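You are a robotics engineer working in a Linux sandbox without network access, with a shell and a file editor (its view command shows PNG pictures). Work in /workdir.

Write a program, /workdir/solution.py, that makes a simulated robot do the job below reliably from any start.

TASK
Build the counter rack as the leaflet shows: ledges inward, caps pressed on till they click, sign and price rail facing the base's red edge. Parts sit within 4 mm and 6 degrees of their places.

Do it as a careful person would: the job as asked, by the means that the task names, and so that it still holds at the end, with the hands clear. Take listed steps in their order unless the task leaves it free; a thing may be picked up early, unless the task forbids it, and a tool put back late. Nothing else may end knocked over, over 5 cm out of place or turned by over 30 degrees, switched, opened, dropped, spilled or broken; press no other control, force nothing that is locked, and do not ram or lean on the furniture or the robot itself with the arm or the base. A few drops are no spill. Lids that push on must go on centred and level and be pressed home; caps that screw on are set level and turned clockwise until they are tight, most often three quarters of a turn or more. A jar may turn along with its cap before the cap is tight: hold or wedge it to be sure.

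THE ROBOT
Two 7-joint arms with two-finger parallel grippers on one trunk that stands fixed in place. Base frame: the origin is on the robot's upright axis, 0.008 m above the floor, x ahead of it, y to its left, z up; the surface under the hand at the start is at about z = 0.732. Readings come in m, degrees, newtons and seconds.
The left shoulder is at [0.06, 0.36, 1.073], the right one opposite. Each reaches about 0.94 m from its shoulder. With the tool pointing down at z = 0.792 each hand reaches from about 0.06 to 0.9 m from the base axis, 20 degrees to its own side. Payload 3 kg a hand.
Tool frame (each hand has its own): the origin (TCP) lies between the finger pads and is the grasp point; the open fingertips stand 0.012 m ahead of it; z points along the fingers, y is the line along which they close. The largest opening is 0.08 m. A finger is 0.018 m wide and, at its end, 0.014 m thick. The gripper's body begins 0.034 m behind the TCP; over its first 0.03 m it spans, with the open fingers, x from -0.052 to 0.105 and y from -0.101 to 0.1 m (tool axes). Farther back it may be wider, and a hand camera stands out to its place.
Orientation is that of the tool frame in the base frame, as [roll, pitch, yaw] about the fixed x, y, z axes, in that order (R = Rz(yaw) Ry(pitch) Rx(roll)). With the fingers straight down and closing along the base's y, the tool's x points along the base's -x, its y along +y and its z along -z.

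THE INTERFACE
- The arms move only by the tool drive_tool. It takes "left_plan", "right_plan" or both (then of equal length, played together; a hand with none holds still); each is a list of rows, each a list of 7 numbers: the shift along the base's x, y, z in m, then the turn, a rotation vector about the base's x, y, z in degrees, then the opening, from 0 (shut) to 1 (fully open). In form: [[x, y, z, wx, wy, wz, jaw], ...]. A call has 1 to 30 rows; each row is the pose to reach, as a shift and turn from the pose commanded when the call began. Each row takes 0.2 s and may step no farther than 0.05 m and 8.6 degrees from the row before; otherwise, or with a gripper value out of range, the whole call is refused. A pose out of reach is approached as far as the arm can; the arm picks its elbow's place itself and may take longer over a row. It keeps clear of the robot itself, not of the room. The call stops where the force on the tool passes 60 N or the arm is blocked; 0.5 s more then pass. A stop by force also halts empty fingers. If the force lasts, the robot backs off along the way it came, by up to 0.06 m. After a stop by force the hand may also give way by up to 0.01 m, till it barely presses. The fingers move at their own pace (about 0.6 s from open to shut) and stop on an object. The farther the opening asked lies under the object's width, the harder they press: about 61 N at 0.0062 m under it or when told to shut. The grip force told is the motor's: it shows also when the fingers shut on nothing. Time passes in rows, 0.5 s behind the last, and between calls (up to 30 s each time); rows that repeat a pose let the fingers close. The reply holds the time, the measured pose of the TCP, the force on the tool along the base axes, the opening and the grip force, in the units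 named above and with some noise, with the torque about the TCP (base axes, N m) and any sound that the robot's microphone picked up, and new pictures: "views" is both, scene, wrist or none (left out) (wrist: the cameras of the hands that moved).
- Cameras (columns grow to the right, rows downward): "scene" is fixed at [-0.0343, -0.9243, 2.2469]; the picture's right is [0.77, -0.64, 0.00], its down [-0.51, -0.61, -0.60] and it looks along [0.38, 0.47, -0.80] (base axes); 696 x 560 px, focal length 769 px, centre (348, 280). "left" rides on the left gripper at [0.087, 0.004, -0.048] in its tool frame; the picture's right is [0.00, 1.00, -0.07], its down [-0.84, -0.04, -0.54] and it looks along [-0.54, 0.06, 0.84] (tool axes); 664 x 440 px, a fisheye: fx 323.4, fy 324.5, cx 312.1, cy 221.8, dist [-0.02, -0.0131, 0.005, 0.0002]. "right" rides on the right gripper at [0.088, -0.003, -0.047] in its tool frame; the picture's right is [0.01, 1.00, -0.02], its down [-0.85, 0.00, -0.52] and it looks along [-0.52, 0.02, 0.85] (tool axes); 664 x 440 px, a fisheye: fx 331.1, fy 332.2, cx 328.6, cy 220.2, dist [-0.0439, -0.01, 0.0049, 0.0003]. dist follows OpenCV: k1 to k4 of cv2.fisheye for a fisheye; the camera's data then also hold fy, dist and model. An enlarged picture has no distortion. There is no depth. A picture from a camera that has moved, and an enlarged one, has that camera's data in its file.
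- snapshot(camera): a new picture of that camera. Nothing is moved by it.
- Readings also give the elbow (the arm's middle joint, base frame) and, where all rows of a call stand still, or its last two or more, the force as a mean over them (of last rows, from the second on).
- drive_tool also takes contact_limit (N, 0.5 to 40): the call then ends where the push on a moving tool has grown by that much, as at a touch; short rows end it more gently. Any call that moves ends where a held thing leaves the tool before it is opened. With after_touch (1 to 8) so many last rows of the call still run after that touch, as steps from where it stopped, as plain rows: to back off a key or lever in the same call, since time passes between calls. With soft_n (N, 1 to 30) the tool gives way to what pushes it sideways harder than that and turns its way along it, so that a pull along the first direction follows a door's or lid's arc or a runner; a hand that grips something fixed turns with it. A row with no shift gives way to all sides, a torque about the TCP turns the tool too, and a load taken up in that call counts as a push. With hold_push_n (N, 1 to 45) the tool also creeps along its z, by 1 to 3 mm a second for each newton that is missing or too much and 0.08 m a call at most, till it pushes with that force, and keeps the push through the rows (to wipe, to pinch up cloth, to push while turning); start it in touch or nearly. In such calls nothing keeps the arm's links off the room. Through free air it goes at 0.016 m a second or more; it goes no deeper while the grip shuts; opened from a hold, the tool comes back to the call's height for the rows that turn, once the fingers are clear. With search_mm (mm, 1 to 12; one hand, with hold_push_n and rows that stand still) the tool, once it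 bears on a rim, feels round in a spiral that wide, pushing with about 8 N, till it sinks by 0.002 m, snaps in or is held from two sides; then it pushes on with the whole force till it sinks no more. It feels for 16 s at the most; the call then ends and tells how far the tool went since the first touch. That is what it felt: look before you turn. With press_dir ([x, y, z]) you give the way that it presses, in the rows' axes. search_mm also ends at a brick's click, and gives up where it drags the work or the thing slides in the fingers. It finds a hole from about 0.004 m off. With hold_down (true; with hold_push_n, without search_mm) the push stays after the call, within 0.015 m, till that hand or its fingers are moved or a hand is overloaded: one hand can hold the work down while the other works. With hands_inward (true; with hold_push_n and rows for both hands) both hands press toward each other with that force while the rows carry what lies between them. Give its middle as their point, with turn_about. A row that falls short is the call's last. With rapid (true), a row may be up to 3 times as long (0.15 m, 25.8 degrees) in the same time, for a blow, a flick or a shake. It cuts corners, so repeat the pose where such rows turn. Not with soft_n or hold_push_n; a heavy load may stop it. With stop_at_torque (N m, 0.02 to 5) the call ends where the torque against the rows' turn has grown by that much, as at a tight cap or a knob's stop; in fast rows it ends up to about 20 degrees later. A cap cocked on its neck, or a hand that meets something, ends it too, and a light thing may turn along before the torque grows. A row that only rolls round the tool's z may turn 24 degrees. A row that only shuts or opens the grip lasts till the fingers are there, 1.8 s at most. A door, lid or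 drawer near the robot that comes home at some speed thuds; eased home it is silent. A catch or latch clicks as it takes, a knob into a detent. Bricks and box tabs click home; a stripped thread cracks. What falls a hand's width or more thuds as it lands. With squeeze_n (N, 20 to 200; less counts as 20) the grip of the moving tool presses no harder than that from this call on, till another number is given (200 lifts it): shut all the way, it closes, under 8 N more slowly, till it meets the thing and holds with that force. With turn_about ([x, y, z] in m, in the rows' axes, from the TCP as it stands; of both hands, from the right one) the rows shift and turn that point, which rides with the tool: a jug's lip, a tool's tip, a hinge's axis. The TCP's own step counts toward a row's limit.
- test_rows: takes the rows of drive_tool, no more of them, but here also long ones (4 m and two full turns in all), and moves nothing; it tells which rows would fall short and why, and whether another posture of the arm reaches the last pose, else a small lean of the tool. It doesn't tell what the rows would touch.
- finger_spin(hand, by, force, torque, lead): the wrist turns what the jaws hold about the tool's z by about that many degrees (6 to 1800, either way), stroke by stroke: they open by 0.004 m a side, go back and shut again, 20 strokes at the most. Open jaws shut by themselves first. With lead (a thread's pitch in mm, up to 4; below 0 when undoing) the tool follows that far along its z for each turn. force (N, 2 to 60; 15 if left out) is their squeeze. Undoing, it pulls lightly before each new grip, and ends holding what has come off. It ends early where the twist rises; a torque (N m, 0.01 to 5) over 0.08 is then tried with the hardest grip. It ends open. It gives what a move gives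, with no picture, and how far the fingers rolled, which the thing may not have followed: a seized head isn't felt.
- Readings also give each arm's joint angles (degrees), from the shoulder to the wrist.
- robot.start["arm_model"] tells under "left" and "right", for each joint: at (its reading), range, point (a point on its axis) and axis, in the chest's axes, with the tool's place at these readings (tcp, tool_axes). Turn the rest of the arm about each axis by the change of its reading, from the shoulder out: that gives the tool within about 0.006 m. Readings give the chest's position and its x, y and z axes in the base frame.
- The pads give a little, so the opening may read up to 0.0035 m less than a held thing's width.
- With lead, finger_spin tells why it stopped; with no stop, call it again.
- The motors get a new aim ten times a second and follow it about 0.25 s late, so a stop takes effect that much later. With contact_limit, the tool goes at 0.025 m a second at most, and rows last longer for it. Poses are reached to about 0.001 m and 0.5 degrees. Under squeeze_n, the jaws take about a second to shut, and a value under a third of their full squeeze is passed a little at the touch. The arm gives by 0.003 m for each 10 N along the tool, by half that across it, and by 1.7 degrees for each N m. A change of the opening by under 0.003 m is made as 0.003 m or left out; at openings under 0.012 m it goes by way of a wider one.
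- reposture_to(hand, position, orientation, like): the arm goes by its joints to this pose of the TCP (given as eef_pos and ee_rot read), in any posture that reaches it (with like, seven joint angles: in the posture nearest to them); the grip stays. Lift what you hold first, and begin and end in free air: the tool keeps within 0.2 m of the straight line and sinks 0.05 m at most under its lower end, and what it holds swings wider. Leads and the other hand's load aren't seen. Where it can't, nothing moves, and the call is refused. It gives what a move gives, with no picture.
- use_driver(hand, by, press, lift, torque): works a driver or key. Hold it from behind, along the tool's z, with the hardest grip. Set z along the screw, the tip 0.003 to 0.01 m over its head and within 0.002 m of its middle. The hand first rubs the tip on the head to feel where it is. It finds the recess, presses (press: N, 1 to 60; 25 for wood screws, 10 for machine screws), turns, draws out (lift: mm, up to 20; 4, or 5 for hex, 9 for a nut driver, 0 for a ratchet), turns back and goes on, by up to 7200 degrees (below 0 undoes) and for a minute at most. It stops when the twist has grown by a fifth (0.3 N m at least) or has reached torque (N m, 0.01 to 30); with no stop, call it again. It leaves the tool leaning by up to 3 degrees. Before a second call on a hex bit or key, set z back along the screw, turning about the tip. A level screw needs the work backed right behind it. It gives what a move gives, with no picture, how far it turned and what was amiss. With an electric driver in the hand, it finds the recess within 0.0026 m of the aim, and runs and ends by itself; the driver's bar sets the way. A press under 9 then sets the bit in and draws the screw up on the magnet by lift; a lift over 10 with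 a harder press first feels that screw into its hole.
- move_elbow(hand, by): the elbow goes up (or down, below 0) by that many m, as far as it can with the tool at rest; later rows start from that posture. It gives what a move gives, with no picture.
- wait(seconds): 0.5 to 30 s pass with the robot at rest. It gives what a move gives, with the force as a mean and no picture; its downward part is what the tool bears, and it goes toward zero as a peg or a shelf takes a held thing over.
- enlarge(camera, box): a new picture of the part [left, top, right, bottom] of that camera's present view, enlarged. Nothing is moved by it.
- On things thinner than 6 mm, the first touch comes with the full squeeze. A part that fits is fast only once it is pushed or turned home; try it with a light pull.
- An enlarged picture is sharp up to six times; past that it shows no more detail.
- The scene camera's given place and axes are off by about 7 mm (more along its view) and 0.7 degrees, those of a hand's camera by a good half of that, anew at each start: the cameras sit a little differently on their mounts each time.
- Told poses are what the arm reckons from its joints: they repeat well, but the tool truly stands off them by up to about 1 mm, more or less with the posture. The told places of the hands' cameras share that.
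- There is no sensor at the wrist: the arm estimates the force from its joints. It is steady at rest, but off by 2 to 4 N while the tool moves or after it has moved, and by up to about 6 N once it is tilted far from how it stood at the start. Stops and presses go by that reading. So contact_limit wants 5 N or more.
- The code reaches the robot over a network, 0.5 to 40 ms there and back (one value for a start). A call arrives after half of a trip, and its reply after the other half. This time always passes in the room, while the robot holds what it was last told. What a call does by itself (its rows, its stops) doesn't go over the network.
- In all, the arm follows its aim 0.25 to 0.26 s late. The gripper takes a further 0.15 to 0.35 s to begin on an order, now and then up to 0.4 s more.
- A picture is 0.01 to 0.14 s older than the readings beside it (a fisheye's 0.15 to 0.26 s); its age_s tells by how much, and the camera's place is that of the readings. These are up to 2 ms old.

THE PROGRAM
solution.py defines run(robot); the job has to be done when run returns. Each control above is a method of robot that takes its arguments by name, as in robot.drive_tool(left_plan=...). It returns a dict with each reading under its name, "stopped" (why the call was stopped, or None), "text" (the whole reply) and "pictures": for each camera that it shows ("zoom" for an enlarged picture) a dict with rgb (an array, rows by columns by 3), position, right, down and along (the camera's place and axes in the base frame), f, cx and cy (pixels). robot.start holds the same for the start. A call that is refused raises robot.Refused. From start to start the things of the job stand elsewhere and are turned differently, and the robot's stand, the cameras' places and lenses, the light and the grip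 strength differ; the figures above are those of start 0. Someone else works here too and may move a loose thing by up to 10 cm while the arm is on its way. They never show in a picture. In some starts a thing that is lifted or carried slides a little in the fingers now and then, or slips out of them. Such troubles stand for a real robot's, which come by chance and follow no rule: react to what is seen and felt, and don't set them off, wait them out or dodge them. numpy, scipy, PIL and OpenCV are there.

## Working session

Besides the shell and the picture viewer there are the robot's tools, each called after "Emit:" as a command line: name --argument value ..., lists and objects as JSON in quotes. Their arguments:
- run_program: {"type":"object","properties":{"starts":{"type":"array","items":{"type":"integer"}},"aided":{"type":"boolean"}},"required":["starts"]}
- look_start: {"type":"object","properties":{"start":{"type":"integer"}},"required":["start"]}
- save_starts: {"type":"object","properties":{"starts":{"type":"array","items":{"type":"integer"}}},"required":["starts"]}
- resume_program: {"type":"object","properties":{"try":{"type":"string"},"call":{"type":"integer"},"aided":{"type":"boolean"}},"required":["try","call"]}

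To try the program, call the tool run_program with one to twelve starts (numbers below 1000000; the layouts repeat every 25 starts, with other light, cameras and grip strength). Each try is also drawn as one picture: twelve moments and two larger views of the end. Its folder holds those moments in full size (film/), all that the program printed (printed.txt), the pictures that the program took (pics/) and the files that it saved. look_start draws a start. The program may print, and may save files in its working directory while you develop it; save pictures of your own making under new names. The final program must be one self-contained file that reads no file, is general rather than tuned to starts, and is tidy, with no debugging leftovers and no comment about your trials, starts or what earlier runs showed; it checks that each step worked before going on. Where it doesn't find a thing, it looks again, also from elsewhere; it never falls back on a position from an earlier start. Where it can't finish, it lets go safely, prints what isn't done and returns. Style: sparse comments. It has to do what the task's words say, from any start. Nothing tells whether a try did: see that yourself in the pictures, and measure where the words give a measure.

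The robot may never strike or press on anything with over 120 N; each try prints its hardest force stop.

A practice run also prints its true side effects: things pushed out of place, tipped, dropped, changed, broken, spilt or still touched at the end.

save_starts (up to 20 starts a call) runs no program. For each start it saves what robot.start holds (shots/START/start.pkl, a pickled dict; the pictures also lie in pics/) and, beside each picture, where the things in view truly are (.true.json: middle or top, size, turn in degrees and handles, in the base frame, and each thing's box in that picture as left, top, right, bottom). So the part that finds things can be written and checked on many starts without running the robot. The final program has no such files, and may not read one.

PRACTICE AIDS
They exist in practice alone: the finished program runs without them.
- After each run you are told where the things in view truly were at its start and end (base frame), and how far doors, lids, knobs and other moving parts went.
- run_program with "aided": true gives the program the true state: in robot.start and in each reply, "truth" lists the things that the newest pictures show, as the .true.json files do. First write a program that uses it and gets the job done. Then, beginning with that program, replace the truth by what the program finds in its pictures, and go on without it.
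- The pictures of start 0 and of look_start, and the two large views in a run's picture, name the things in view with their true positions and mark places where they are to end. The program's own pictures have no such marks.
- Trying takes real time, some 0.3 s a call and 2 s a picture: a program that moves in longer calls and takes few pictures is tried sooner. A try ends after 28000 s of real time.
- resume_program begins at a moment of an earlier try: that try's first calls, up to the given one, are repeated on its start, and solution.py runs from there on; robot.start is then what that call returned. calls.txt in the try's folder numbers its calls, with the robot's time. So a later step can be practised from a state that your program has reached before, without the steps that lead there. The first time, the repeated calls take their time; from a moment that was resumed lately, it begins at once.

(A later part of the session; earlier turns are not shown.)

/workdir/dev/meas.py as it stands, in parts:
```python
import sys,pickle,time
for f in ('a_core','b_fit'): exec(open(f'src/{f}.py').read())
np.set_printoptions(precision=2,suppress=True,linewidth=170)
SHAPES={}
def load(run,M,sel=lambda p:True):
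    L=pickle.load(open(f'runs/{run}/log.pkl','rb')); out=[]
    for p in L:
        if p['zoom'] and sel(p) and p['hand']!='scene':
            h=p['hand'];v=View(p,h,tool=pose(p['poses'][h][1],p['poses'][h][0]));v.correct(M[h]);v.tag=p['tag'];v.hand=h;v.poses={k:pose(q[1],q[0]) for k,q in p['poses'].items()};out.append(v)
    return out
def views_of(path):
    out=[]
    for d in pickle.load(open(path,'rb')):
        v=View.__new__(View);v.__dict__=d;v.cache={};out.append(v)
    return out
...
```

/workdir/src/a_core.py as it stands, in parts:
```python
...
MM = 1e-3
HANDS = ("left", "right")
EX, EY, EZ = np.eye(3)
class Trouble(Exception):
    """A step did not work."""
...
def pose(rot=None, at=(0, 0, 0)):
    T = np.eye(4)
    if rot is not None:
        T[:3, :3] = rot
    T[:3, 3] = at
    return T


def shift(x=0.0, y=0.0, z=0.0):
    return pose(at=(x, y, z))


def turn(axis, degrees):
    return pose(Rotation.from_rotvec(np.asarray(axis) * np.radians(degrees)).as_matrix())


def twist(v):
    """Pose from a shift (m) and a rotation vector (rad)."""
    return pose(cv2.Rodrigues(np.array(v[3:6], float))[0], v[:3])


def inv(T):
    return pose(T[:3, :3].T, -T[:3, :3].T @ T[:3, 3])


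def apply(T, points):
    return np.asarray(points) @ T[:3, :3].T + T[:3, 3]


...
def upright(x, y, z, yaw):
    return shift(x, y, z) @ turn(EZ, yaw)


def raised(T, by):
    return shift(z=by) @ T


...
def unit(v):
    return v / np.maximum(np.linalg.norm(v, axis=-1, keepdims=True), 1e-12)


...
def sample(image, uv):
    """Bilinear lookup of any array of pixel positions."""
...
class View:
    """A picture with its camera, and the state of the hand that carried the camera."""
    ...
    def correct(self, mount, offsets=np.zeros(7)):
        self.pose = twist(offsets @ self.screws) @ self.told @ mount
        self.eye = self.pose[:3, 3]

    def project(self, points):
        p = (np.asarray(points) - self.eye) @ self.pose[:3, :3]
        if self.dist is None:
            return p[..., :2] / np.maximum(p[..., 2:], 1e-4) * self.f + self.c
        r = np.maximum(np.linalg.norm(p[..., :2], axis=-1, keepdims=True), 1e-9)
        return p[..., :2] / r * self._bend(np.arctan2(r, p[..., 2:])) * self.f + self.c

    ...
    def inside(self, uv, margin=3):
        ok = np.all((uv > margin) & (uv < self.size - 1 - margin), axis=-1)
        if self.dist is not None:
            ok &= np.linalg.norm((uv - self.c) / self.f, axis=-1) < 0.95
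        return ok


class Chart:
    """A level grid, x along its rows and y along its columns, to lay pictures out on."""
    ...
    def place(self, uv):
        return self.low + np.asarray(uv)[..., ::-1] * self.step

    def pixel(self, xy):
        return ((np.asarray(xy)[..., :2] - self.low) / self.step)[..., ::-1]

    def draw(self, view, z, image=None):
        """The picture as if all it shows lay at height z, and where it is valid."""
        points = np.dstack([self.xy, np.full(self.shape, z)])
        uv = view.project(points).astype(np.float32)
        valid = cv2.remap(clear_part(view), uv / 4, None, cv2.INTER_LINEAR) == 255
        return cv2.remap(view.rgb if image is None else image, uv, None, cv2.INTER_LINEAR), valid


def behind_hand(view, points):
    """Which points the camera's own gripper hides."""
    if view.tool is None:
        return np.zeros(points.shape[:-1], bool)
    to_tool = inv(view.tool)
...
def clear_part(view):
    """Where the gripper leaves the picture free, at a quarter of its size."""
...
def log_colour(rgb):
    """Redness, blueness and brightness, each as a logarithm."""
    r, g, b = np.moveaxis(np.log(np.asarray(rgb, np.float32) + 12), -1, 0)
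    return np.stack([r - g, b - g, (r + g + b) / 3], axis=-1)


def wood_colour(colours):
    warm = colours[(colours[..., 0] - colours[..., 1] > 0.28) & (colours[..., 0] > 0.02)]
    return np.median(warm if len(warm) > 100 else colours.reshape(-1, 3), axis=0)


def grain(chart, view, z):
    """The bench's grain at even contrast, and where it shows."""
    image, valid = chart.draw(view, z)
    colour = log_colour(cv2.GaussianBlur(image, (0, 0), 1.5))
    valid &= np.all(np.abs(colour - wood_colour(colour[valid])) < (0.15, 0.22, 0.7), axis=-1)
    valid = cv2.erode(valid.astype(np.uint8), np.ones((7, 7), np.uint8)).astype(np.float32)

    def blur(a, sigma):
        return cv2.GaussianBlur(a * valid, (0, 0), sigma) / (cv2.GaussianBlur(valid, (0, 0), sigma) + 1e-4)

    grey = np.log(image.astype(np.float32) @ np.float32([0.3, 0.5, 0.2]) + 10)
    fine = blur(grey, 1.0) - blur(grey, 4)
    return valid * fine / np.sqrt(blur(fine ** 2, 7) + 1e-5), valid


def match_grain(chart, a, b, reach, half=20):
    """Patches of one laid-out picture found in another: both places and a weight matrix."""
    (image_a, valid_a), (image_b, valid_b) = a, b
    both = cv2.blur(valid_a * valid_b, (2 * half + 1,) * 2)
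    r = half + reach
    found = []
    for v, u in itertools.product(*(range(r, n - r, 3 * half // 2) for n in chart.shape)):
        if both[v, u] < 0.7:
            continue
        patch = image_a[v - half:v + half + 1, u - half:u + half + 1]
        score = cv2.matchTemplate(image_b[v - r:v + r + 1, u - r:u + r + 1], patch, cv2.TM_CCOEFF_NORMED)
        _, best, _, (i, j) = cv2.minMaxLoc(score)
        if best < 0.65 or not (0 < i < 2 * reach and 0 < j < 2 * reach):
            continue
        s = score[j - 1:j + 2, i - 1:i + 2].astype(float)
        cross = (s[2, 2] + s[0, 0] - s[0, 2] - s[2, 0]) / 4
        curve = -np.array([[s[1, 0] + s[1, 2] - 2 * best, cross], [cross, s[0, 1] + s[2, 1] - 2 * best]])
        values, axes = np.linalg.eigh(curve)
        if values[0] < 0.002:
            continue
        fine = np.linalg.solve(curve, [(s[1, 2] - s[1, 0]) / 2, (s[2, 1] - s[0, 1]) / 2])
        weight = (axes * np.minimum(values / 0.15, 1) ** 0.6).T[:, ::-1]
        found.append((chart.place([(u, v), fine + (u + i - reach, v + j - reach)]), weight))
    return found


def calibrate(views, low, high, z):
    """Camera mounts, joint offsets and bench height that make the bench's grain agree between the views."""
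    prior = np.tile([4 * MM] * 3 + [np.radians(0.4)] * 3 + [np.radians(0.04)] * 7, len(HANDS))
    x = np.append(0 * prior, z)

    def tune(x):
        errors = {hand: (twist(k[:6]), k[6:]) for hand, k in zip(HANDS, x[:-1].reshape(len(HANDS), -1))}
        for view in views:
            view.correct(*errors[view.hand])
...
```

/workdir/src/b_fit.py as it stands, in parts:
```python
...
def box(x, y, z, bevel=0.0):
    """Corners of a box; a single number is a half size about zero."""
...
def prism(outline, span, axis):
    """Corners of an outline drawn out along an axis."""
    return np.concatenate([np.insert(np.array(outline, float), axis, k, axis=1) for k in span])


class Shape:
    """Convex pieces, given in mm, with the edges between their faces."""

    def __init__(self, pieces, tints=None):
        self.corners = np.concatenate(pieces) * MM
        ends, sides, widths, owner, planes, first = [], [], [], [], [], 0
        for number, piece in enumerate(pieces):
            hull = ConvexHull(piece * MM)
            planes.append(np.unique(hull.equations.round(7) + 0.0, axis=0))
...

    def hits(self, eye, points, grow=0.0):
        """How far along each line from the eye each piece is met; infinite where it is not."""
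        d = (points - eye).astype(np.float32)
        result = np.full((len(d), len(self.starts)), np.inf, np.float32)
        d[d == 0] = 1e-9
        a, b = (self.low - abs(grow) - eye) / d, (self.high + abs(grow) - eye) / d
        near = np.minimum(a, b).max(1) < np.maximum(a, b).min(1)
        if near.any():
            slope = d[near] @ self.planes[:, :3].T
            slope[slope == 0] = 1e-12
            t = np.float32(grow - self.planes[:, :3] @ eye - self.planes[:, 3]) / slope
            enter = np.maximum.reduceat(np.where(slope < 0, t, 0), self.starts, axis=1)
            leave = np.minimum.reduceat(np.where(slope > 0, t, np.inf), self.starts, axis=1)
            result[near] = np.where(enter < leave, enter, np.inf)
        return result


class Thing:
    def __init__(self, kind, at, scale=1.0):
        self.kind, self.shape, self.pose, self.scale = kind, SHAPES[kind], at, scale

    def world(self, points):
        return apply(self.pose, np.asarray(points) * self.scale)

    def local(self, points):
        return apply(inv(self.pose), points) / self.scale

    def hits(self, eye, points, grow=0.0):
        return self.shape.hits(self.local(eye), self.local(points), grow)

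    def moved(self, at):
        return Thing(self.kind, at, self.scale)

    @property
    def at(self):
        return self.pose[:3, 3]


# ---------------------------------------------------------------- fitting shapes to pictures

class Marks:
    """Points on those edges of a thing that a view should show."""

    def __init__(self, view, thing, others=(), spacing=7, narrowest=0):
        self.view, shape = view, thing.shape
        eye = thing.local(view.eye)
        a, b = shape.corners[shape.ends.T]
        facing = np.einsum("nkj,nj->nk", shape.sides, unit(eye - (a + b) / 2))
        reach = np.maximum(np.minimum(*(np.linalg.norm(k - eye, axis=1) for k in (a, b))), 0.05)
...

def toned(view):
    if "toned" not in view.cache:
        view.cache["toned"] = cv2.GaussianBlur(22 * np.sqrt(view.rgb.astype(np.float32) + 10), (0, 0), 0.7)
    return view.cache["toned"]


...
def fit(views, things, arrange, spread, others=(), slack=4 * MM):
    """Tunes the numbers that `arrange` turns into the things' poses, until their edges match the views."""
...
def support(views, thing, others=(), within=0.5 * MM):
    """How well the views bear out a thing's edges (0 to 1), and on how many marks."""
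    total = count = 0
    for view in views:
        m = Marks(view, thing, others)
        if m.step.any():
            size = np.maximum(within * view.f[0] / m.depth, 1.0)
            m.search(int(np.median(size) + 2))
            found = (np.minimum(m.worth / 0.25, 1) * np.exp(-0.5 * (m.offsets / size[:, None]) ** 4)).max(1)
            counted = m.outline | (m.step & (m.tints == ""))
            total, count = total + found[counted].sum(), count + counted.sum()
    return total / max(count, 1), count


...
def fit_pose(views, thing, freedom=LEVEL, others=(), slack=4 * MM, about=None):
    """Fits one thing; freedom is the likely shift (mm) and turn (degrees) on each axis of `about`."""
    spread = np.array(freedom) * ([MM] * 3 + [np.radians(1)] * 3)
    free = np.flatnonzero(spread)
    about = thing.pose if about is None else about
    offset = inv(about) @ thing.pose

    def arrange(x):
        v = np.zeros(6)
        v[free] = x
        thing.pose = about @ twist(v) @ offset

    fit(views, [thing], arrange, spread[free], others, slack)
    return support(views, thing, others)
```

View /workdir/pics/a.png

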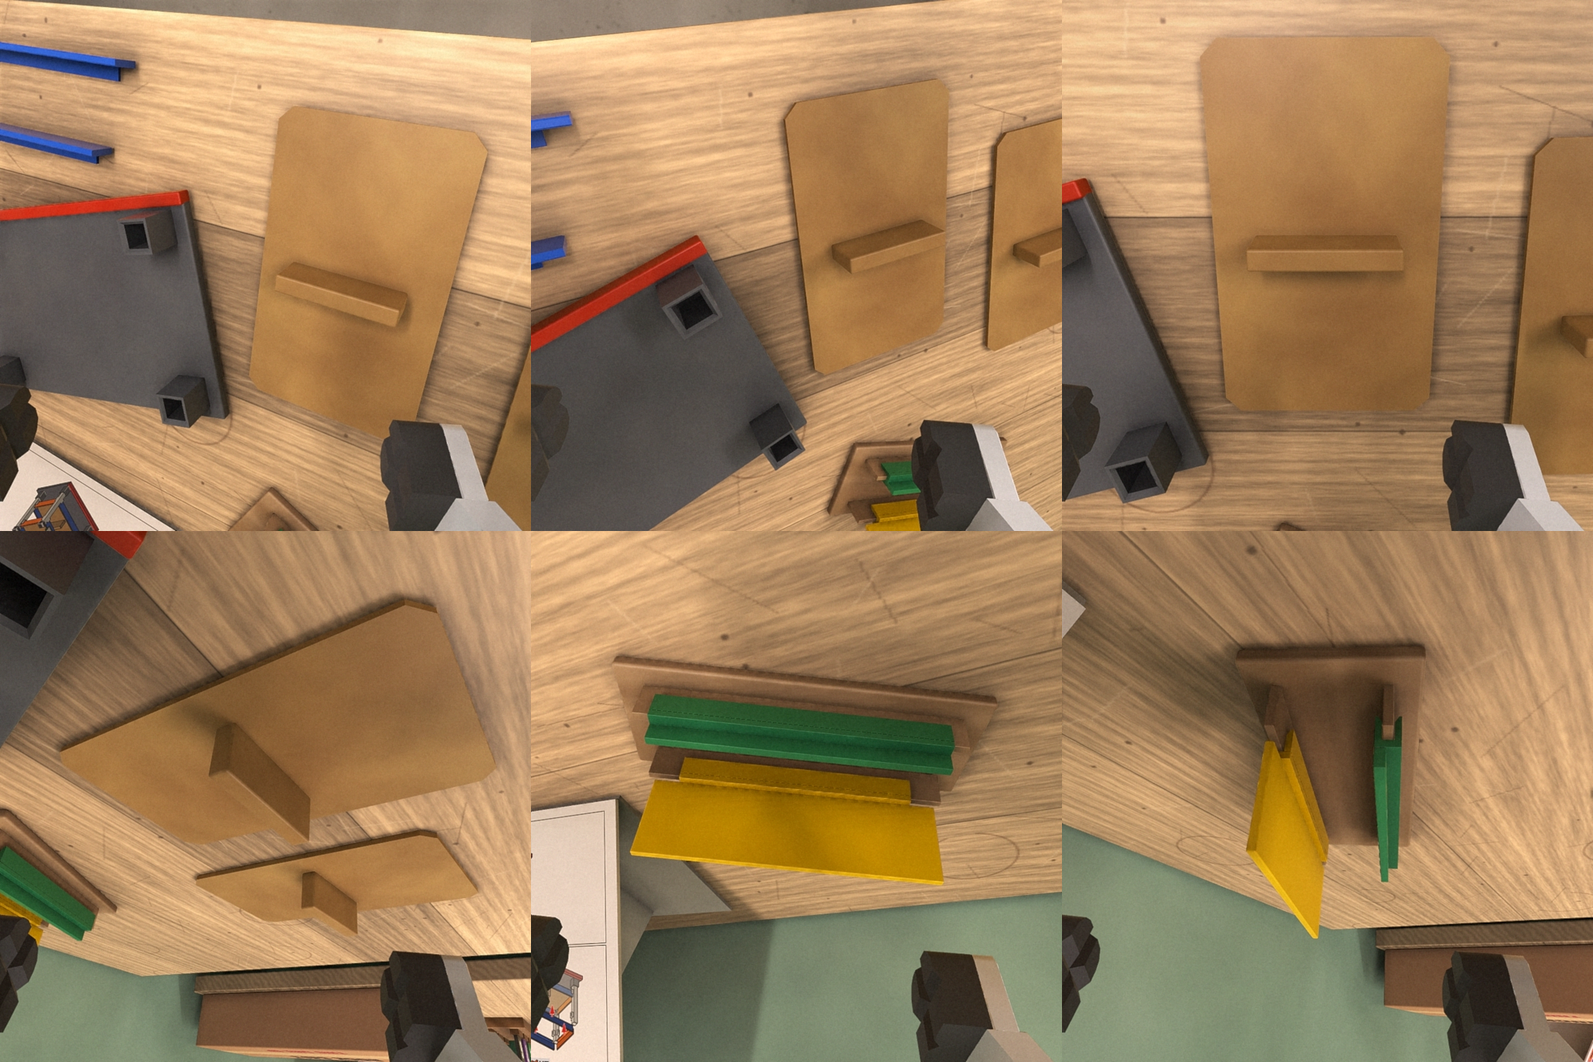

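```bash
cd /workdir && python3 - <<'E'
s=open('src/b_fit.py').read()
i=s.index('class Shape:');j=s.index('    def hits(self, eye')
s=s[:i]+'''class Kind:
    """Convex pieces, given in mm. The first piece has the tint and is the one searched for."""

    def __init__(self, name, pieces, tint=None, turns=(0,)):
        self.name, self.pieces, self.tint = name, [piece * MM for piece in pieces], tint
        self.symmetries = [turn(EZ, angle) for angle in turns]
        self.corners = np.concatenate(self.pieces)
        ends, sides, widths, planes, masses, first = [], [], [], [], [], 0
        for piece in self.pieces:
            hull = ConvexHull(piece)
            planes.append(np.unique(hull.equations.round(7) + 0.0, axis=0))
            masses.append(hull.volume)
            for a, neighbours in enumerate(hull.neighbors):
                for k, b in enumerate(neighbours):
                    normals = hull.equations[[a, b], :3]
                    if a < b and normals[0] @ normals[1] < 0.999:
                        pair = np.delete(hull.simplices[a], k)
                        rest = piece - piece[pair[0]]
                        away = np.linalg.norm(np.cross(rest, unit(rest[pair[1]])), axis=1)
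                        widths.append([away[np.abs(rest @ n) < 1e-6].max() for n in normals])
                        ends.append(first + pair)
                        sides.append(normals)
            first += len(piece)
        self.ends, self.sides, self.widths = np.array(ends), np.array(sides), np.array(widths)
        self.planes = np.concatenate(planes).astype(np.float32)
        self.starts = np.cumsum([0] + [len(p) for p in planes[:-1]])
        self.low, self.high = self.corners.min(0), self.corners.max(0)
        self.centre = np.average([piece.mean(0) for piece in self.pieces], 0, masses)
        self.radius = np.linalg.norm(self.corners - self.centre, axis=1).max()
        self.skin = np.concatenate([skin(piece) for piece in self.pieces])

    def resting_poses(self):
        """The ways it can lie on a level top, its first piece centred on the origin and drawn out along x."""
        planes = np.unique(ConvexHull(self.corners).equations.round(6) + 0.0, axis=0)
        normals, depths = planes[:, :3], -planes[:, :3] @ self.centre - planes[:, 3]
        length = np.eye(3)[np.argmax(np.ptp(self.pieces[0], axis=0))]
        poses = []
        for k in np.argsort(normals[:, 2]):
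            y = unit(np.cross(-normals[k], length if abs(normals[k] @ length) < 0.7 else np.roll(length, 1)))
            T = pose(np.array([np.cross(y, -normals[k]), y, -normals[k]]))
            tipped = normals[k] + 0.14 * np.vstack([T[:2, :3], -T[:2, :3]])
            if not poses or np.all(np.argmax(tipped @ normals.T / depths, axis=1) == k):
                main = apply(T, self.pieces[0])
                poses.append(shift(*-(main.min(0) + main.max(0))[:2] / 2, -apply(T, self.corners)[:, 2].min()) @ T)
        return poses

'''+s[j:]
s=s.replace('''class Kind:''','''def skin(corners, spacing=4 * MM):
    """Points spread over a convex piece's surface."""
    points = []
    for triangle in corners[ConvexHull(corners).simplices]:
        n = int(min(np.linalg.norm(np.ptp(triangle, axis=0)) / spacing * 2, 150)) + 1
        i, j = np.triu_indices(n + 1)
        points.append(np.stack([i, j - i, n - j], axis=1) @ triangle / n)
    points = np.concatenate(points)
    middle, size = corners.mean(0), np.ptp(corners, axis=0)
    points = points[np.argsort(-(((points - middle) / size) ** 4).sum(1))]
    return points[np.unique(np.floor((points - middle) / spacing), axis=0, return_index=True)[1]]


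class Kind:''')
i=s.index('class Thing:');j=s.index('# ---------------------------------------------------------------- fitting')
s=s[:i]+'''def base_pieces():
    wall = np.array([(half, side * half, z) for side in (-1, 1)
                     for half, z in ((13.3, 12), (13.3, 42), (11.2, 42), (9.25, 39.5), (9.25, 12))])
    return [box((-96, -86.5), 140, (0, 14.3), 1.2), box(95, 140, (0, 12), 1.5),
            *(apply(upright(70 * i, 115 * j, 0, yaw), wall) for i, j in CORNERS for yaw in QUARTERS)]


def post_pieces():
    pockets = []
    for z in (47, 137):
        pockets.append(box((8, 19), 5.3, (z - 3, z)))
        for side in (-1, 1):
            outline = ((5.3, 0), (5.3, 15), (4.7, 15), (2.8, 11.5), (2.8, 0))
            pockets.append(prism([(side * y, z + up) for y, up in outline], (8, 19), 0))
    shaft = np.concatenate([box(9, 9, (0, 171.7)), box(7.7, 7.7, (1, 173))])
    return [shaft, *pockets, *(apply(turn(EZ, 90), piece) for piece in pockets)]


def beam_pieces(half):
    return [box(half, 2.5, (0, 24), 0.75), box(half - 16, (1.5, 13.5), (0, 2.6))]


def channel_pieces(half):
    return [box(half, 5.8, (13, 16)), box(half, (2.8, 5.8), (0, 13)), box(half, (-5.8, -2.8), (0, 13))]


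CORNERS = ((-1, -1), (1, -1), (1, 1), (-1, 1))
QUARTERS = (0, 90, 180, 270)
BASE = Kind("base", base_pieces(), "red")
POST = Kind("post", post_pieces(), "pale")
LONG = Kind("long beam", beam_pieces(105), "blue")
SHORT = Kind("short beam", beam_pieces(60), "orange")
BOARD = Kind("board", [prism([(i * x, j * y) for i, j in CORNERS for x, y in ((108.5, 54.5), (99.5, 63.5))], (0, 5), 2),
                       box(6, 40, (1, 35), 1)], "brown", (0, 180))
CAP = Kind("cap", [np.concatenate([box(11.6, 11.6, (0, 14.3)), box(9.9, 9.9, (1, 16))])], "black", QUARTERS)
RAIL = Kind("price rail", [box(80, (-5.8, -0.8), (16, 26)), *channel_pieces(80)], "green")
SIGN = Kind("sign", [box(85, 2, (16, 66)), *channel_pieces(70)], "yellow")


class Thing:
    def __init__(self, kind, at, scale=1.0):
        self.kind, self.pose, self.scale = kind, at, scale

    def world(self, points):
        return apply(self.pose, np.asarray(points) * self.scale)

    def local(self, points):
        return apply(inv(self.pose), points) / self.scale

    def hits(self, eye, points, grow=0.0):
        return self.kind.hits(self.local(eye), self.local(points), grow)

    def moved(self, at):
        return Thing(self.kind, at, self.scale)

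    def frame(self, x=0.0, y=0.0, z=0.0, yaw=0.0):
        """A pose on the thing, given in the mm of its kind."""
        return self.pose @ upright(*np.array([x, y, z]) * MM * self.scale, yaw)

    @property
    def centre(self):
        return self.world(self.kind.centre)

    @property
    def corners(self):
        return self.world(self.kind.corners)


'''+s[j:]
s=s.replace('''        """How far along each line from the eye each piece is met; infinite where it is not."""
        d = (points - eye).astype(np.float32)
        result = np.full((len(d), len(self.starts)), np.inf, np.float32)''','''        """Which of the points the shape hides from the eye."""
        d = (points - eye).astype(np.float32)
        result = np.zeros(len(d), bool)''').replace("result[near] = np.where(enter < leave, enter, np.inf)","result[near] = (enter < np.minimum(leave, 1)).any(1)")
s=s.replace('def hits','def hides').replace('kind.hits','kind.hides')
i=s.index('class Marks:');j=s.index('def toned')
s=s[:i]+'''def in_sight(view, points, others=(), grow=0.3 * MM):
    seen = view.inside(view.project(points), 6)
    seen[seen] = ~behind_hand(view, points[seen])
    rays = unit(points - view.eye)
    for other in others:
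        toward = other.centre - view.eye
        close = seen & ((rays @ toward) ** 2 > toward @ toward - (1.1 * other.kind.radius + grow) ** 2)
        if close.any():
            seen[close] = ~other.hides(view.eye, points[close], grow)
    return seen


class Marks:
    """Points on those edges of a thing that a view should show."""

    def __init__(self, view, thing, others=(), spacing=7, narrowest=0):
        self.view, kind = view, thing.kind
        eye = thing.local(view.eye)
        a, b = kind.corners[kind.ends.T]
        facing = np.einsum("nkj,nj->nk", kind.sides, unit(eye - (a + b) / 2))
        reach = np.maximum(np.minimum(*(np.linalg.norm(k - eye, axis=1) for k in (a, b))), 0.05)
        pixels = np.linalg.norm(np.cross(b - a, unit(eye - (a + b) / 2)), axis=1) / reach * view.f[0]
        crease = (kind.widths * facing).min(1) / reach * view.f[0] > narrowest
        count = np.where(crease | (facing.prod(1) < 0), np.round(pixels / spacing), 0).astype(int)
        edge = np.repeat(np.arange(len(a)), count)
        part = (np.arange(len(edge)) - np.repeat(np.cumsum(count) - count, count) + 0.5) / count[edge]
        local = a[edge] + (b - a)[edge] * part[:, None]
        points = thing.world(local)
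        keep = in_sight(view, points, [other for other in others if other is not thing])
        keep[keep] = ~thing.hides(view.eye, points[keep], -0.05 * MM)
        self.edge, self.part, self.local, points = edge[keep], part[keep], local[keep], points[keep]
        self.uv = view.project(points)
        self.along = unit(view.project(thing.world(self.local + unit(b - a)[self.edge] * 1e-4)) - self.uv)
        self.across = self.along[:, ::-1] * (1, -1)
        self.depth = np.linalg.norm(points - view.eye, axis=1)
        self.step = facing[self.edge].min(1) < 0

    def search(self, reach):
        """Finds up to three likely places of each edge in the picture, with their worth."""
        steps = np.arange(-2 * reach - 2, 2 * reach + 3) / 2
        line = self.uv[:, None] + self.across[:, None] * steps[:, None]
        colours = sum(sample(toned(self.view), line + k * self.along[:, None]) for k in (-2.1, -0.7, 0.7, 2.1)) / 4
        slope = np.linalg.norm(colours[:, 2:] - colours[:, :-2], axis=2)
        before, here, after = slope[:, :-2], slope[:, 1:-1], slope[:, 2:]
        worth = np.where((here > before) & (here >= after), np.maximum(here - 1.5, 0) / (here + 8), 0)
        worth[~self.step] *= 0.5
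        fine = (after - before) / np.maximum(2 * (2 * here - before - after), 1e-6)
        offsets = (np.arange(here.shape[1]) + np.clip(fine, -1, 1)) / 2 - reach
        best = np.argsort(-worth * (1 - 0.3 * np.abs(offsets) / reach), axis=1)[:, :3]
        self.worth, self.offsets = (np.take_along_axis(k, best, axis=1) for k in (worth, offsets))
        return self

    def shifts(self, points):
        return ((self.view.project(points) - self.uv) * self.across).sum(1)


'''+s[j:]
s=s.replace('''            counted = m.outline | (m.step & (m.tints == ""))
            total, count = total + found[counted].sum(), count + counted.sum()
    return total / max(count, 1), count''','''            total, count = total + found[m.step].sum(), count + m.step.sum()
    return total / (count + 2)''').replace("(0 to 1), and on how many marks.","(0 to 1).")
s=s.replace("about = thing.pose if about is None else about","about = pose(at=thing.centre) if about is None else about")
open('src/b_fit.py','w').write(s)
s=open('src/a_core.py').read()
s=s.replace('''    def draw(self, view, z, image=None):
        """The picture as if all it shows lay at height z, and where it is valid."""
        points = np.dstack([self.xy, np.full(self.shape, z)])
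        uv = view.project(points).astype(np.float32)
        valid = cv2.remap(clear_part(view), uv / 4, None, cv2.INTER_LINEAR) == 255
        return cv2.remap(view.rgb if image is None else image, uv, None, cv2.INTER_LINEAR), valid
''','''    def draw(self, view, z, image=None):
        """The picture as if all it shows lay at height z, and where it is valid."""
        lens = np.array([[view.f[0], 0, view.c[0]], [0, view.f[1], view.c[1]], [0, 0, 1]])
        H = lens @ view.pose[:3, :3].T @ np.column_stack([self.step * EY, self.step * EX, (*self.low, z) - view.eye])

        def warp(image, H):
            return cv2.warpPerspective(image, H, self.shape[::-1], flags=cv2.INTER_LINEAR | cv2.WARP_INVERSE_MAP)

        valid = warp(clear_part(view), np.diag([0.25, 0.25, 1]) @ H) == 255
        valid &= np.arange(self.shape[0])[:, None] * H[2, 1] + H[2, 2] > -np.arange(self.shape[1]) * H[2, 0]
        return warp(view.rgb if image is None else image, H), valid
''')
open('src/a_core.py','w').write(s)
E
mv src/c_arm.py src/d_arm.py
cat > src/c_find.py <<'E'


# ---------------------------------------------------------------- finding things

def ramp(value, none, full):
    return np.clip((value - none) / (full - none), 0, 1)


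def tint_map(view, tint):
    """How well each pixel has the tint, from 0 to 1."""
    if tint not in view.cache:
        colour = log_colour(cv2.GaussianBlur(view.rgb, (0, 0), 0.7))
        red, blue, light = np.moveaxis(colour, -1, 0)
        wood = wood_colour(colour[::6, ::6])
        neutral = ramp(np.abs(red), 0.35, 0.2) * ramp(np.abs(blue), 0.45, 0.28)
        view.cache[tint] = np.float32({
            "red": lambda: ramp(red, 0.55, 0.8) * ramp(blue / (np.abs(red) + 0.01), -0.75, -0.5),
            "orange": lambda: ramp(red - wood[0], 0.12, 0.3) * ramp(blue, -0.5, -0.8),
            "yellow": lambda: ramp(blue - max(wood[1], -1.2), -0.2, -0.55) * ramp(red, 0.7, 0.5),
            "green": lambda: ramp(red, -0.15, -0.5) * ramp(blue, 0.1, -0.1),
            "blue": lambda: ramp(blue - red, 0.2, 0.55) * ramp(blue, 0.05, 0.2),
            "black": lambda: neutral * ramp(light - wood[2], -0.25, -0.55),
            "pale": lambda: neutral * ramp(light - wood[2], -0.4, -0.05),
            "brown": lambda: ramp(red - blue, 0.2, 0.35) * ramp(red - blue, 1.9, 1.6),
        }[tint]())
    return view.cache[tint]


def tint_field(chart, views, z, tint):
    """The share of the views that show the tint at each place of a level."""
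    laid = [chart.draw(view, z, tint_map(view, tint)) for view in views]
    return sum(image * valid for image, valid in laid) / np.maximum(sum(valid * 1.0 for _, valid in laid), 1)


def edge_field(chart, views, z):
    """Edges that the views agree on at a level, as complex numbers with twice their normal's angle."""
    total, count = 0, 0
    for view in views:
        sigma = 0.4 * chart.step * view.f[0] / max(view.eye[2] - z, 0.1)
        image, valid = chart.draw(view, z, cv2.GaussianBlur(toned(view), (0, 0), sigma))
        dx, dy = cv2.Sobel(image, -1, 0, 1), cv2.Sobel(image, -1, 1, 0)
        edges = ((dx + 1j * dy) ** 2).sum(-1)
        valid = ndimage.binary_erosion(valid)
        total, count = total + valid * edges / (np.abs(edges) + 90 ** 2), count + valid * 1.0
    return ndimage.gaussian_filter(total / np.maximum(count, min(len(views), 2)), 0.6)


def rectangles(chart, views, z, size, tint, count):
    """The likeliest places of a level rectangle with this tint: score and pose."""
    member, edges = tint_field(chart, views, z, tint), edge_field(chart, views, z)
    if min(size) > 0.04:
        member = member * ramp(ndimage.uniform_filter(np.abs(edges), 5), 0.2, 0.0)
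    half = np.array(size) / 2
    spread = [np.linspace(-k, k, int(np.clip(k / (4 * MM), 1, 7)) * 2 + 1)[1::2] for k in half]
    core = np.array(list(itertools.product(spread[0], spread[1][::3])))
    sides = [[(k, side * half[1]) for k in spread[0]] for side in (-1, 1)]
    sides += [[(side * half[0], k) for k in spread[1]] for side in (-1, 1)]
    weights = np.repeat(np.sqrt(half) * (-1, 1), 2) / (2 * np.sqrt(half).sum())
    cells = np.argwhere(ndimage.maximum_filter(member, 3 + int(min(half) / chart.step)) > 0.35)
    cells = cells[(cells % (1 + (min(size) > 0.04)) == 0).all(1)]
    score, best = np.zeros(len(cells)), np.zeros(len(cells))

    def read(field, points, angle):
        offsets = np.round(np.array(points) @ turn(EZ, angle)[:2, :2].T / chart.step).astype(int)
        return field.take((cells @ (chart.shape[1], 1))[:, None] + offsets @ (chart.shape[1], 1), mode="clip").mean(1)

    for angle in np.arange(0, 180, np.degrees(1.5 * chart.step / max(half))):
        outline = sum(w * read(edges, side, angle) for w, side in zip(weights, sides))
        value = (0.1 + (outline * np.exp(-2j * np.radians(angle))).real) * read(member, core, angle) ** 2
        best[value > score], score = angle, np.maximum(score, value)
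    found = []
    while len(found) < count and score.max(initial=0) > 0.03:
        k = np.argmax(score)
        T = upright(*chart.place(cells[k, ::-1]), 0, best[k])
        found.append((score[k], T))
        score[np.all(np.abs((cells - cells[k]) * chart.step @ T[:2, :2]) < half + 6 * MM, axis=1)] = 0
    return found


def tint_share(views, thing, others=()):
    """How much of what the views should show of the thing has its tint."""
    main = thing.kind.pieces[0]
    points = thing.world(main.mean(0) + (skin(main, 8 * MM) - main.mean(0)) * 0.7)
    others = [other for other in others if other is not thing]
    shown = [sample(tint_map(view, thing.kind.tint), view.project(points[in_sight(view, points, others)]))
             for view in views]
    return np.concatenate([*shown, [0]]).mean()


def best_views(views, thing, others=(), count=5):
    """The views that show most of the thing."""
    points = thing.world(thing.kind.skin[::len(thing.kind.skin) // 40])
    others = [other for other in others if other is not thing]
    worth = [in_sight(v, points, others).mean() ** 2 * v.f[0] / np.linalg.norm(v.eye - thing.centre) for v in views]
    return [views[k] for k in np.argsort(worth)[::-1][:count] if worth[k] > 0]


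def overlap(a, b):
    if np.linalg.norm(a.centre - b.centre) > a.kind.radius + b.kind.radius:
        return False
    depth = b.local(a.world(a.kind.skin)) @ b.kind.planes[:, :3].T + b.kind.planes[:, 3]
    return (np.maximum.reduceat(depth, b.kind.starts, axis=1).min(1) < 1.5 * MM).mean() > 0.25


def locate(chart, views, kind, scale, level, count=1, others=(), lying=False):
    """Up to `count` things of a kind that stand on a level, or lie on it in any way: support and thing."""
    found = []
    for rest in kind.resting_poses()[:None if lying else 1]:
        main = apply(rest, kind.pieces[0]) * scale
        size, rest = np.ptp(main, axis=0)[:2], pose(rest[:3, :3], rest[:3, 3] * scale + level * EZ)
        places = rectangles(chart, views, level + main[:, 2].max(), size, kind.tint, count + 3)
        for score, T in places:
            if score > 0.5 * places[min(count, len(places)) - 1][0]:
                guesses = [Thing(kind, T @ turn(EZ, yaw) @ rest, scale)
                           for yaw in QUARTERS[::1 if np.ptp(size) < MM else 2]]
                guesses = guesses[:max(1, len(guesses) // len(kind.symmetries)) if rest[2, 2] > 0.9 else None]
                near = best_views(views, guesses[0], others)
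                found += [(fit_pose(near, thing, others=others), score, thing) for thing in guesses]
    chosen = []
    for worth, score, thing in sorted(found, key=lambda k: -k[0] * k[1] ** 0.3):
        if len(chosen) < count and not any(overlap(thing, other) for other in [*others, *(t for _, t in chosen)]):
            chosen.append((worth, thing))
            thing.score = score
    return chosen
E
sed -i "s/('a_core','b_fit')/('a_core','b_fit','c_find')/; s/^SHAPES={}//" dev/meas.py
cat >> dev/meas.py <<'E'
def data(s):
    D=pickle.load(open(f'data/{s}.pkl','rb'));V=[]
    for d in D['views']:
        v=View.__new__(View);v.__dict__=d;v.cache={};V.append(v)
    return V[:-1],D['z'],D['truth'],V[-1]
STARTS=[0,26,2,3,4,5,6,7,8,9,10,11]
E
cat > dev/t.py <<'E'
import time;t=time.time()
exec(open('dev/meas.py').read())
print(time.time()-t,[(k.name,len(k.skin),len(k.resting_poses())) for k in (BASE,POST,LONG,SHORT,BOARD,CAP,RAIL,SIGN)])
for s in map(int,sys.argv[1:]):
    V,z,tr,_=data(s)
    sc=[q for q in tr if 'base' in q['name']][0]['size'][0]/.28
    ch=Chart((.42,-.75),(1.05,.65),.002)
    for kind,lv,n in ((BASE,0,1),(LONG,0,4),(SHORT,0,4),(BOARD,0,2),(CAP,0,4),(POST,12,4),(RAIL,18,1),(SIGN,18,1)):
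        t=time.time();f=locate(ch,V,kind,sc,z+lv*MM*sc,n)
        out=[]
        for w,th in f:
            c=th.world((kind.low+kind.high)/2);d=[np.linalg.norm(c[:2]-q['centre'][:2])*1e3 for q in tr if kind.name in q['name']]
            out.append('%.2f/%.2f:%.1f'%(w,th.score,min(d,default=0)))
        print(s,kind.name,'%.1fs'%(time.time()-t),*out)
E
python3 dev/t.py 0 9
```

```text
1.08967924118042 [('base', 10166, 2), ('post', 1360, 6), ('long beam', 1124, 3), ('short beam', 616, 3), ('board', 4105, 2), ('cap', 132, 6), ('price rail', 1312, 3), ('sign', 2096, 3)]
0 base 0.7s 0.85/0.90:0.3
0 long beam 0.7s 0.96/0.67:0.5 0.90/0.67:0.2 0.89/0.64:0.4 0.97/0.45:0.7
0 short beam 0.6s 0.91/0.42:0.7 0.93/0.30:0.2 0.95/0.26:0.9 0.87/0.29:1.0
0 board 1.7s 0.90/0.30:0.8 0.83/0.37:0.9
0 cap 0.4s 0.97/0.70:0.0 0.97/0.66:0.0 0.96/0.68:0.0 0.97/0.64:0.0
0 post 1.1s 0.78/0.60:64.8 0.78/0.48:0.2 0.72/0.62:0.2 0.70/0.52:0.3
0 price rail 0.3s 0.64/0.24:7.1
0 sign 0.6s 0.77/0.77:0.1
9 base 0.6s 0.91/0.86:1.5
9 long beam 0.5s 0.98/0.72:0.3 0.96/0.66:0.4 0.96/0.64:0.9 0.95/0.61:1.2
9 short beam 0.5s 0.88/0.63:2.3 0.87/0.57:0.7 0.87/0.54:1.6 0.77/0.38:1.9
9 board 1.5s 0.90/0.39:1.1 0.86/0.35:1.8
9 cap 0.4s 0.97/0.74:0.0 0.97/0.68:0.0 0.96/0.69:0.0 0.97/0.66:0.0
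9 post 1.0s 0.78/0.81:1.2 0.78/0.74:65.3 0.68/0.81:1.2 0.63/0.76:0.9
9 price rail 0.4s 0.86/0.68:1.8
9 sign 0.4s 0.75/0.71:0.7
```

```bash
cd /workdir && python3 - <<'E'
s=open('src/b_fit.py').read()
s=s.replace('[box(80, (-5.8, -0.8), (16, 26)), *channel_pieces(80)]','[*channel_pieces(80), box(80, (-5.8, -0.8), (16, 26))]')
open('src/b_fit.py','w').write(s)
s=open('src/a_core.py').read()
i=s.index('def grain(');tail=s[s.index('def match_grain'):s.index('def calibrate')]
open('src/a_core.py','w').write(s[:i].rstrip()+'\n')
open('src/c_fine.py','w').write('''

# ---------------------------------------------------------------- calibration

def wooden(view, image):
    """Where a laid-out picture has the colour of the bench."""
    wood = wood_colour(log_colour(view.rgb[::6, ::6]))
    colour = log_colour(cv2.GaussianBlur(image, (0, 0), 1.5))
    return np.all(np.abs(colour - wood) < (0.18, 0.18 + 0.3 * abs(wood[1]), 0.8), axis=-1)


def grain(chart, view, z, things):
    """The bench's grain at even contrast, and where it shows."""
    image, valid = chart.draw(view, z)
    valid = np.uint8(valid & wooden(view, image))
    for thing in things:
        rays = thing.corners - view.eye
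        shadow = view.eye + rays * (z - view.eye[2]) / np.minimum(rays[:, 2:], -0.02)
        cv2.fillConvexPoly(valid, cv2.convexHull(np.int32(chart.pixel(shadow))), 0)
    valid = np.float32(cv2.erode(valid, np.ones((11, 11), np.uint8)))

    def blur(a, sigma):
        return cv2.GaussianBlur(a * valid, (0, 0), sigma) / (cv2.GaussianBlur(valid, (0, 0), sigma) + 1e-4)

    grey = np.log(np.float32(image) @ np.float32([0.3, 0.5, 0.2]) + 10)
    fine = blur(grey, 1.0) - blur(grey, 4)
    return valid * fine / np.sqrt(blur(fine ** 2, 7) + 1e-5), valid


'''+tail+'''class Calibration:
    """Camera mounts, joint offsets and bench height that make the bench's grain agree between views."""

    PRIOR = np.tile([4 * MM] * 3 + [np.radians(0.4)] * 3 + [np.radians(0.035)] * 7, len(HANDS))

    def __init__(self, level):
        self.values = np.append(0 * self.PRIOR, level)

    @property
    def level(self):
        return self.values[-1]

    def errors(self, hand):
        own = self.values[:-1].reshape(len(HANDS), -1)[HANDS.index(hand)]
        return twist(own[:6]), own[6:]

    def improve(self, views, chart, reach, spread, things=()):
        laid = [grain(chart, view, self.level, things) for view in views]
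        found = [(pair, *match) for pair in itertools.combinations(range(len(views)), 2)
                 for match in match_grain(chart, laid[pair[0]], laid[pair[1]], reach)]
        if len(found) < 10 * len(views):
            raise Trouble("the bench shows too little grain to check the cameras by")
        seen_by, places, weights = (np.array(k) for k in zip(*found))
        cameras = np.array([view.pose for view in views])[seen_by]
        rays = np.insert(places, 2, self.level, 2) - cameras[..., :3, 3]
        rays = np.einsum("nkji,nkj->nki", cameras[..., :3, :3], rays)

        def misses(values):
            self.values = values
            for view in views:
                view.correct(*self.errors(view.hand))
            cameras = np.array([view.pose for view in views])[seen_by]
            d, eyes = np.einsum("nkij,nkj->nki", cameras[..., :3, :3], rays), cameras[..., :3, 3]
            spots = eyes + d * (self.level - eyes[..., 2:]) / d[..., 2:]
            return np.einsum("nij,nj->ni", weights, spots[:, 0, :2] - spots[:, 1, :2])

        left = misses(self.values)
        for width in spread * np.array([6, 3, 1.5, 1]):
            trust = np.sqrt(10 * len(views) / len(found)) / (width + (left ** 2).sum(1)[:, None] / (4 * width))
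            left = misses(least_squares(lambda x: np.append(misses(x) * trust, x[:-1] / self.PRIOR),
                                        self.values, x_scale=MM).x)
        return left
''')
E
cat > dev/t_cal.py <<'E'
exec(open('dev/meas.py').read());exec(open('src/c_fine.py').read())
import glob
for s in map(int,sys.argv[1:]):
    d=glob.glob(f'runs/00[89]_start{s}')[0]
    A=views_of(d+'/views.pkl');V=A[:-1];tr=pickle.load(open(d+'/start.pkl','rb'))['truth']
    t=time.time();C=Calibration(.74);C.improve(V,Chart((.44,-.7),(1.0,.6),.0014),24,1.5*MM);z=z1=C.level;t1=time.time()-t
    ch=Chart((.42,-.75),(1.05,.65),.002)
    base=locate(ch,V,BASE,1,z)[0][1]
    def size(slack):
        T,s0=base.pose.copy(),base.scale;T[2,3]=C.level
        def arrange(x): base.pose=T@twist([x[0],x[1],0,0,0,x[2]]);base.scale=s0+x[3]
        fit(best_views(V,base,count=8),[base],arrange,(.01,.01,.1,.05),slack=slack)
    size(12*MM);sc=base.scale;things=[base]
    for kind,lv,n in ((LONG,0,4),(SHORT,0,4),(BOARD,0,2),(CAP,0,4),(POST,12,4),(RAIL,18,1),(SIGN,18,1)):
        things+=[th for w,th in locate(ch,V,kind,sc,z+lv*MM*sc,n,things)]
    t2=time.time()-t
    m=C.improve(V,Chart((.44,-.7),(1.0,.65),.0008),5,.2*MM,things);size(3*MM);z=C.level
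    out=[]
    for th in things:
        if th is not base: th.pose=raised(th.pose,z-z1)
        th.scale=base.scale;w=fit_pose(best_views(V,th,things),th,others=things,slack=2*MM);k=th.kind
        c=th.world((k.low+k.high)/2);d=min([np.linalg.norm(c[:2]-q['centre'][:2])*1e3 for q in tr if k.name in q['name']],default=0)
        out.append('%s%d/%d%s'%(k.name[:2],w*100,th.score*100,':%.1f'%d if 1<d<50 else ''))
    print(s,'%.0f %.0f %.0fs'%(t1,t2,time.time()-t),'z %.2f %.2f'%(z1*1e3,z*1e3),min(q['foot_top_z'][0] for q in tr),'scale %.4f %.3f'%(base.scale,[q for q in tr if 'base' in q['name']][0]['size'][0]/.28),len(m),np.percentile(np.linalg.norm(m,axis=1),[50,90])*1e3,'\n  ',*out)
    for v in A: v.cache={}
    pickle.dump(dict(views=[v.__dict__ for v in A],z=z,values=C.values,truth=tr,things=[(t.kind.name,t.pose,t.scale) for t in things]),open(f'data/{s}.pkl','wb'))
E
export OMP_NUM_THREADS=1 OPENBLAS_NUM_THREADS=1; python3 dev/t_cal.py 0 26 2 3 4 5 > /tmp/a & python3 dev/t_cal.py 6 7 8 9 10 11 > /tmp/b; wait; cat /tmp/a /tmp/b
```

```text
0 1 8 13s z 732.72 732.31 0.732 scale 1.0018 1.004 6331 [0.12 0.3 ] 
   ba85/90 lo95/67 lo90/68 lo88/63 lo96/47 sh93/38 sh93/30 sh94/25 sh87/30:1.1 bo90/30 bo83/36 ca97/69 ca97/64 ca96/65 ca95/66 po78/59 po76/51 po73/61 po78/51 pr61/11:1.2 si77/71
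26 1 8 13s z 746.44 745.87 0.746 scale 0.9780 0.979 7814 [0.13 0.34] 
   ba88/80 lo97/72 lo97/71 lo92/75 lo90/69 sh95/33 sh96/27 sh92/28 sh92/21:1.1 bo83/28 bo91/24 ca95/63 ca96/58 ca96/62 ca92/50 po75/75 po78/52 po82/59 po69/69 pr82/40 si85/65
2 1 8 13s z 737.96 737.19 0.736 scale 0.9602 0.961 7331 [0.16 0.37] 
   ba87/72 lo97/82 lo93/80 lo97/75 lo93/71 sh97/52 sh91/42:1.1 sh97/32 sh90/35:1.5 bo77/26:1.2 bo84/26 ca96/76 ca97/73 ca96/67 ca96/53 po83/70 po79/65 po84/55 po76/61:9.9 pr81/61:2.0 si76/89
3 1 8 13s z 738.19 736.86 0.737 scale 0.9816 0.982 6286 [0.12 0.31] 
   ba89/76 lo97/68 lo97/65 lo94/77 lo89/70 sh95/42 sh94/42 sh95/45 sh96/34 bo83/32 bo94/28 ca97/45 ca94/54 ca96/58 ca95/49 po82/86 po80/79 po81/73 po78/78 pr63/25 si80/58
4 1 8 12s z 737.76 736.02 0.736 scale 1.0114 1.014 6383 [0.14 0.33] 
   ba85/85 lo98/70 lo92/72 lo96/69 lo97/64 sh89/57 sh91/60 sh86/58 sh92/41 bo78/30 bo91/26 ca97/70 ca96/66 ca97/64 ca97/59 po76/85 po82/69 po75/72:10.4 po77/63 pr62/22 si71/75
5 1 8 13s z 749.09 748.13 0.748 scale 1.0171 1.018 7608 [0.14 0.35] 
   ba90/80 lo94/80 lo96/64 lo92/67 lo92/76 sh90/43 sh95/35 sh89/38 sh96/31 bo91/32 bo87/29 ca96/55 ca93/65 ca95/46 ca93/46 po82/65 po76/75 po81/64 po79/52 pr86/65:1.4 si79/62
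6 1 8 14s z 742.66 741.73 0.741 scale 0.9841 0.986 7142 [0.17 0.43] 
   ba86/58 lo98/64 lo98/58 lo92/63 lo90/58 sh96/36 sh93/24 sh84/29 sh83/25 bo78/30 bo79/22 ca96/57 ca96/66 ca96/60 ca94/58 po74/63 po78/67 po77/62 po67/66 pr62/16:1.0 si81/72
7 1 8 13s z 744.73 743.29 0.744 scale 0.9660 0.968 6965 [0.11 0.28] 
   ba84/80:1.1 lo98/57 lo98/62 lo97/55 lo87/61 sh95/25 sh88/27:1.1 sh94/20 sh93/23 bo89/27 bo77/28 ca92/69 ca97/53 ca96/55 ca97/50 po73/60 po77/63 po76/66 po75/58 pr74/3 si76/76
8 1 8 14s z 739.73 738.62 0.738 scale 0.9395 0.943 8598 [0.16 0.33] 
   ba91/86 lo97/77 lo95/80 lo92/70 lo90/76 sh92/54 sh95/48 sh95/45 sh86/40 bo90/30 bo89/27:1.1 ca96/82 ca97/77 ca96/77 ca96/75 po80/73 po79/65 po82/66:8.8 po81/44 pr91/65 si83/81
9 1 7 12s z 739.72 739.74 0.739 scale 1.0210 1.021 6861 [0.19 0.43] 
   ba90/83:1.3 lo97/71 lo96/62 lo95/64 lo95/57:1.1 sh89/61:2.0 sh86/52:1.5 sh86/46 sh84/35:1.5 bo89/44:1.1 bo86/38:1.8 ca97/72 ca95/67 ca96/65 ca97/63 po77/80:1.1 po83/83 po78/80:1.1 po77/77 pr85/59:1.8 si76/72
10 1 8 13s z 737.83 736.95 0.737 scale 0.9663 0.968 7496 [0.15 0.41] 
   ba87/59 lo97/75:1.1 lo97/68:1.3 lo96/69:1.2 lo93/67:1.3 sh89/63:1.0 sh91/57:1.6 sh96/51:1.2 sh94/28 bo78/33 bo70/30 ca97/81 ca95/72 ca96/66 ca96/66 po78/68 po77/57 po79/62 po81/47 pr71/22:3.6 si82/45:1.2
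11 1 8 13s z 748.15 747.46 0.747 scale 1.0107 1.014 6106 [0.14 0.35] 
   ba84/87 lo97/60 lo98/53 lo90/53 lo90/52 sh90/32 sh92/31 sh88/24:1.1 sh49/21:6.3 bo84/30:1.0 bo86/27 ca96/68 ca96/70 ca95/62 ca94/38 po72/47 po74/48:1.2 po45/43 po38/42 pr88/69 si82/80
```

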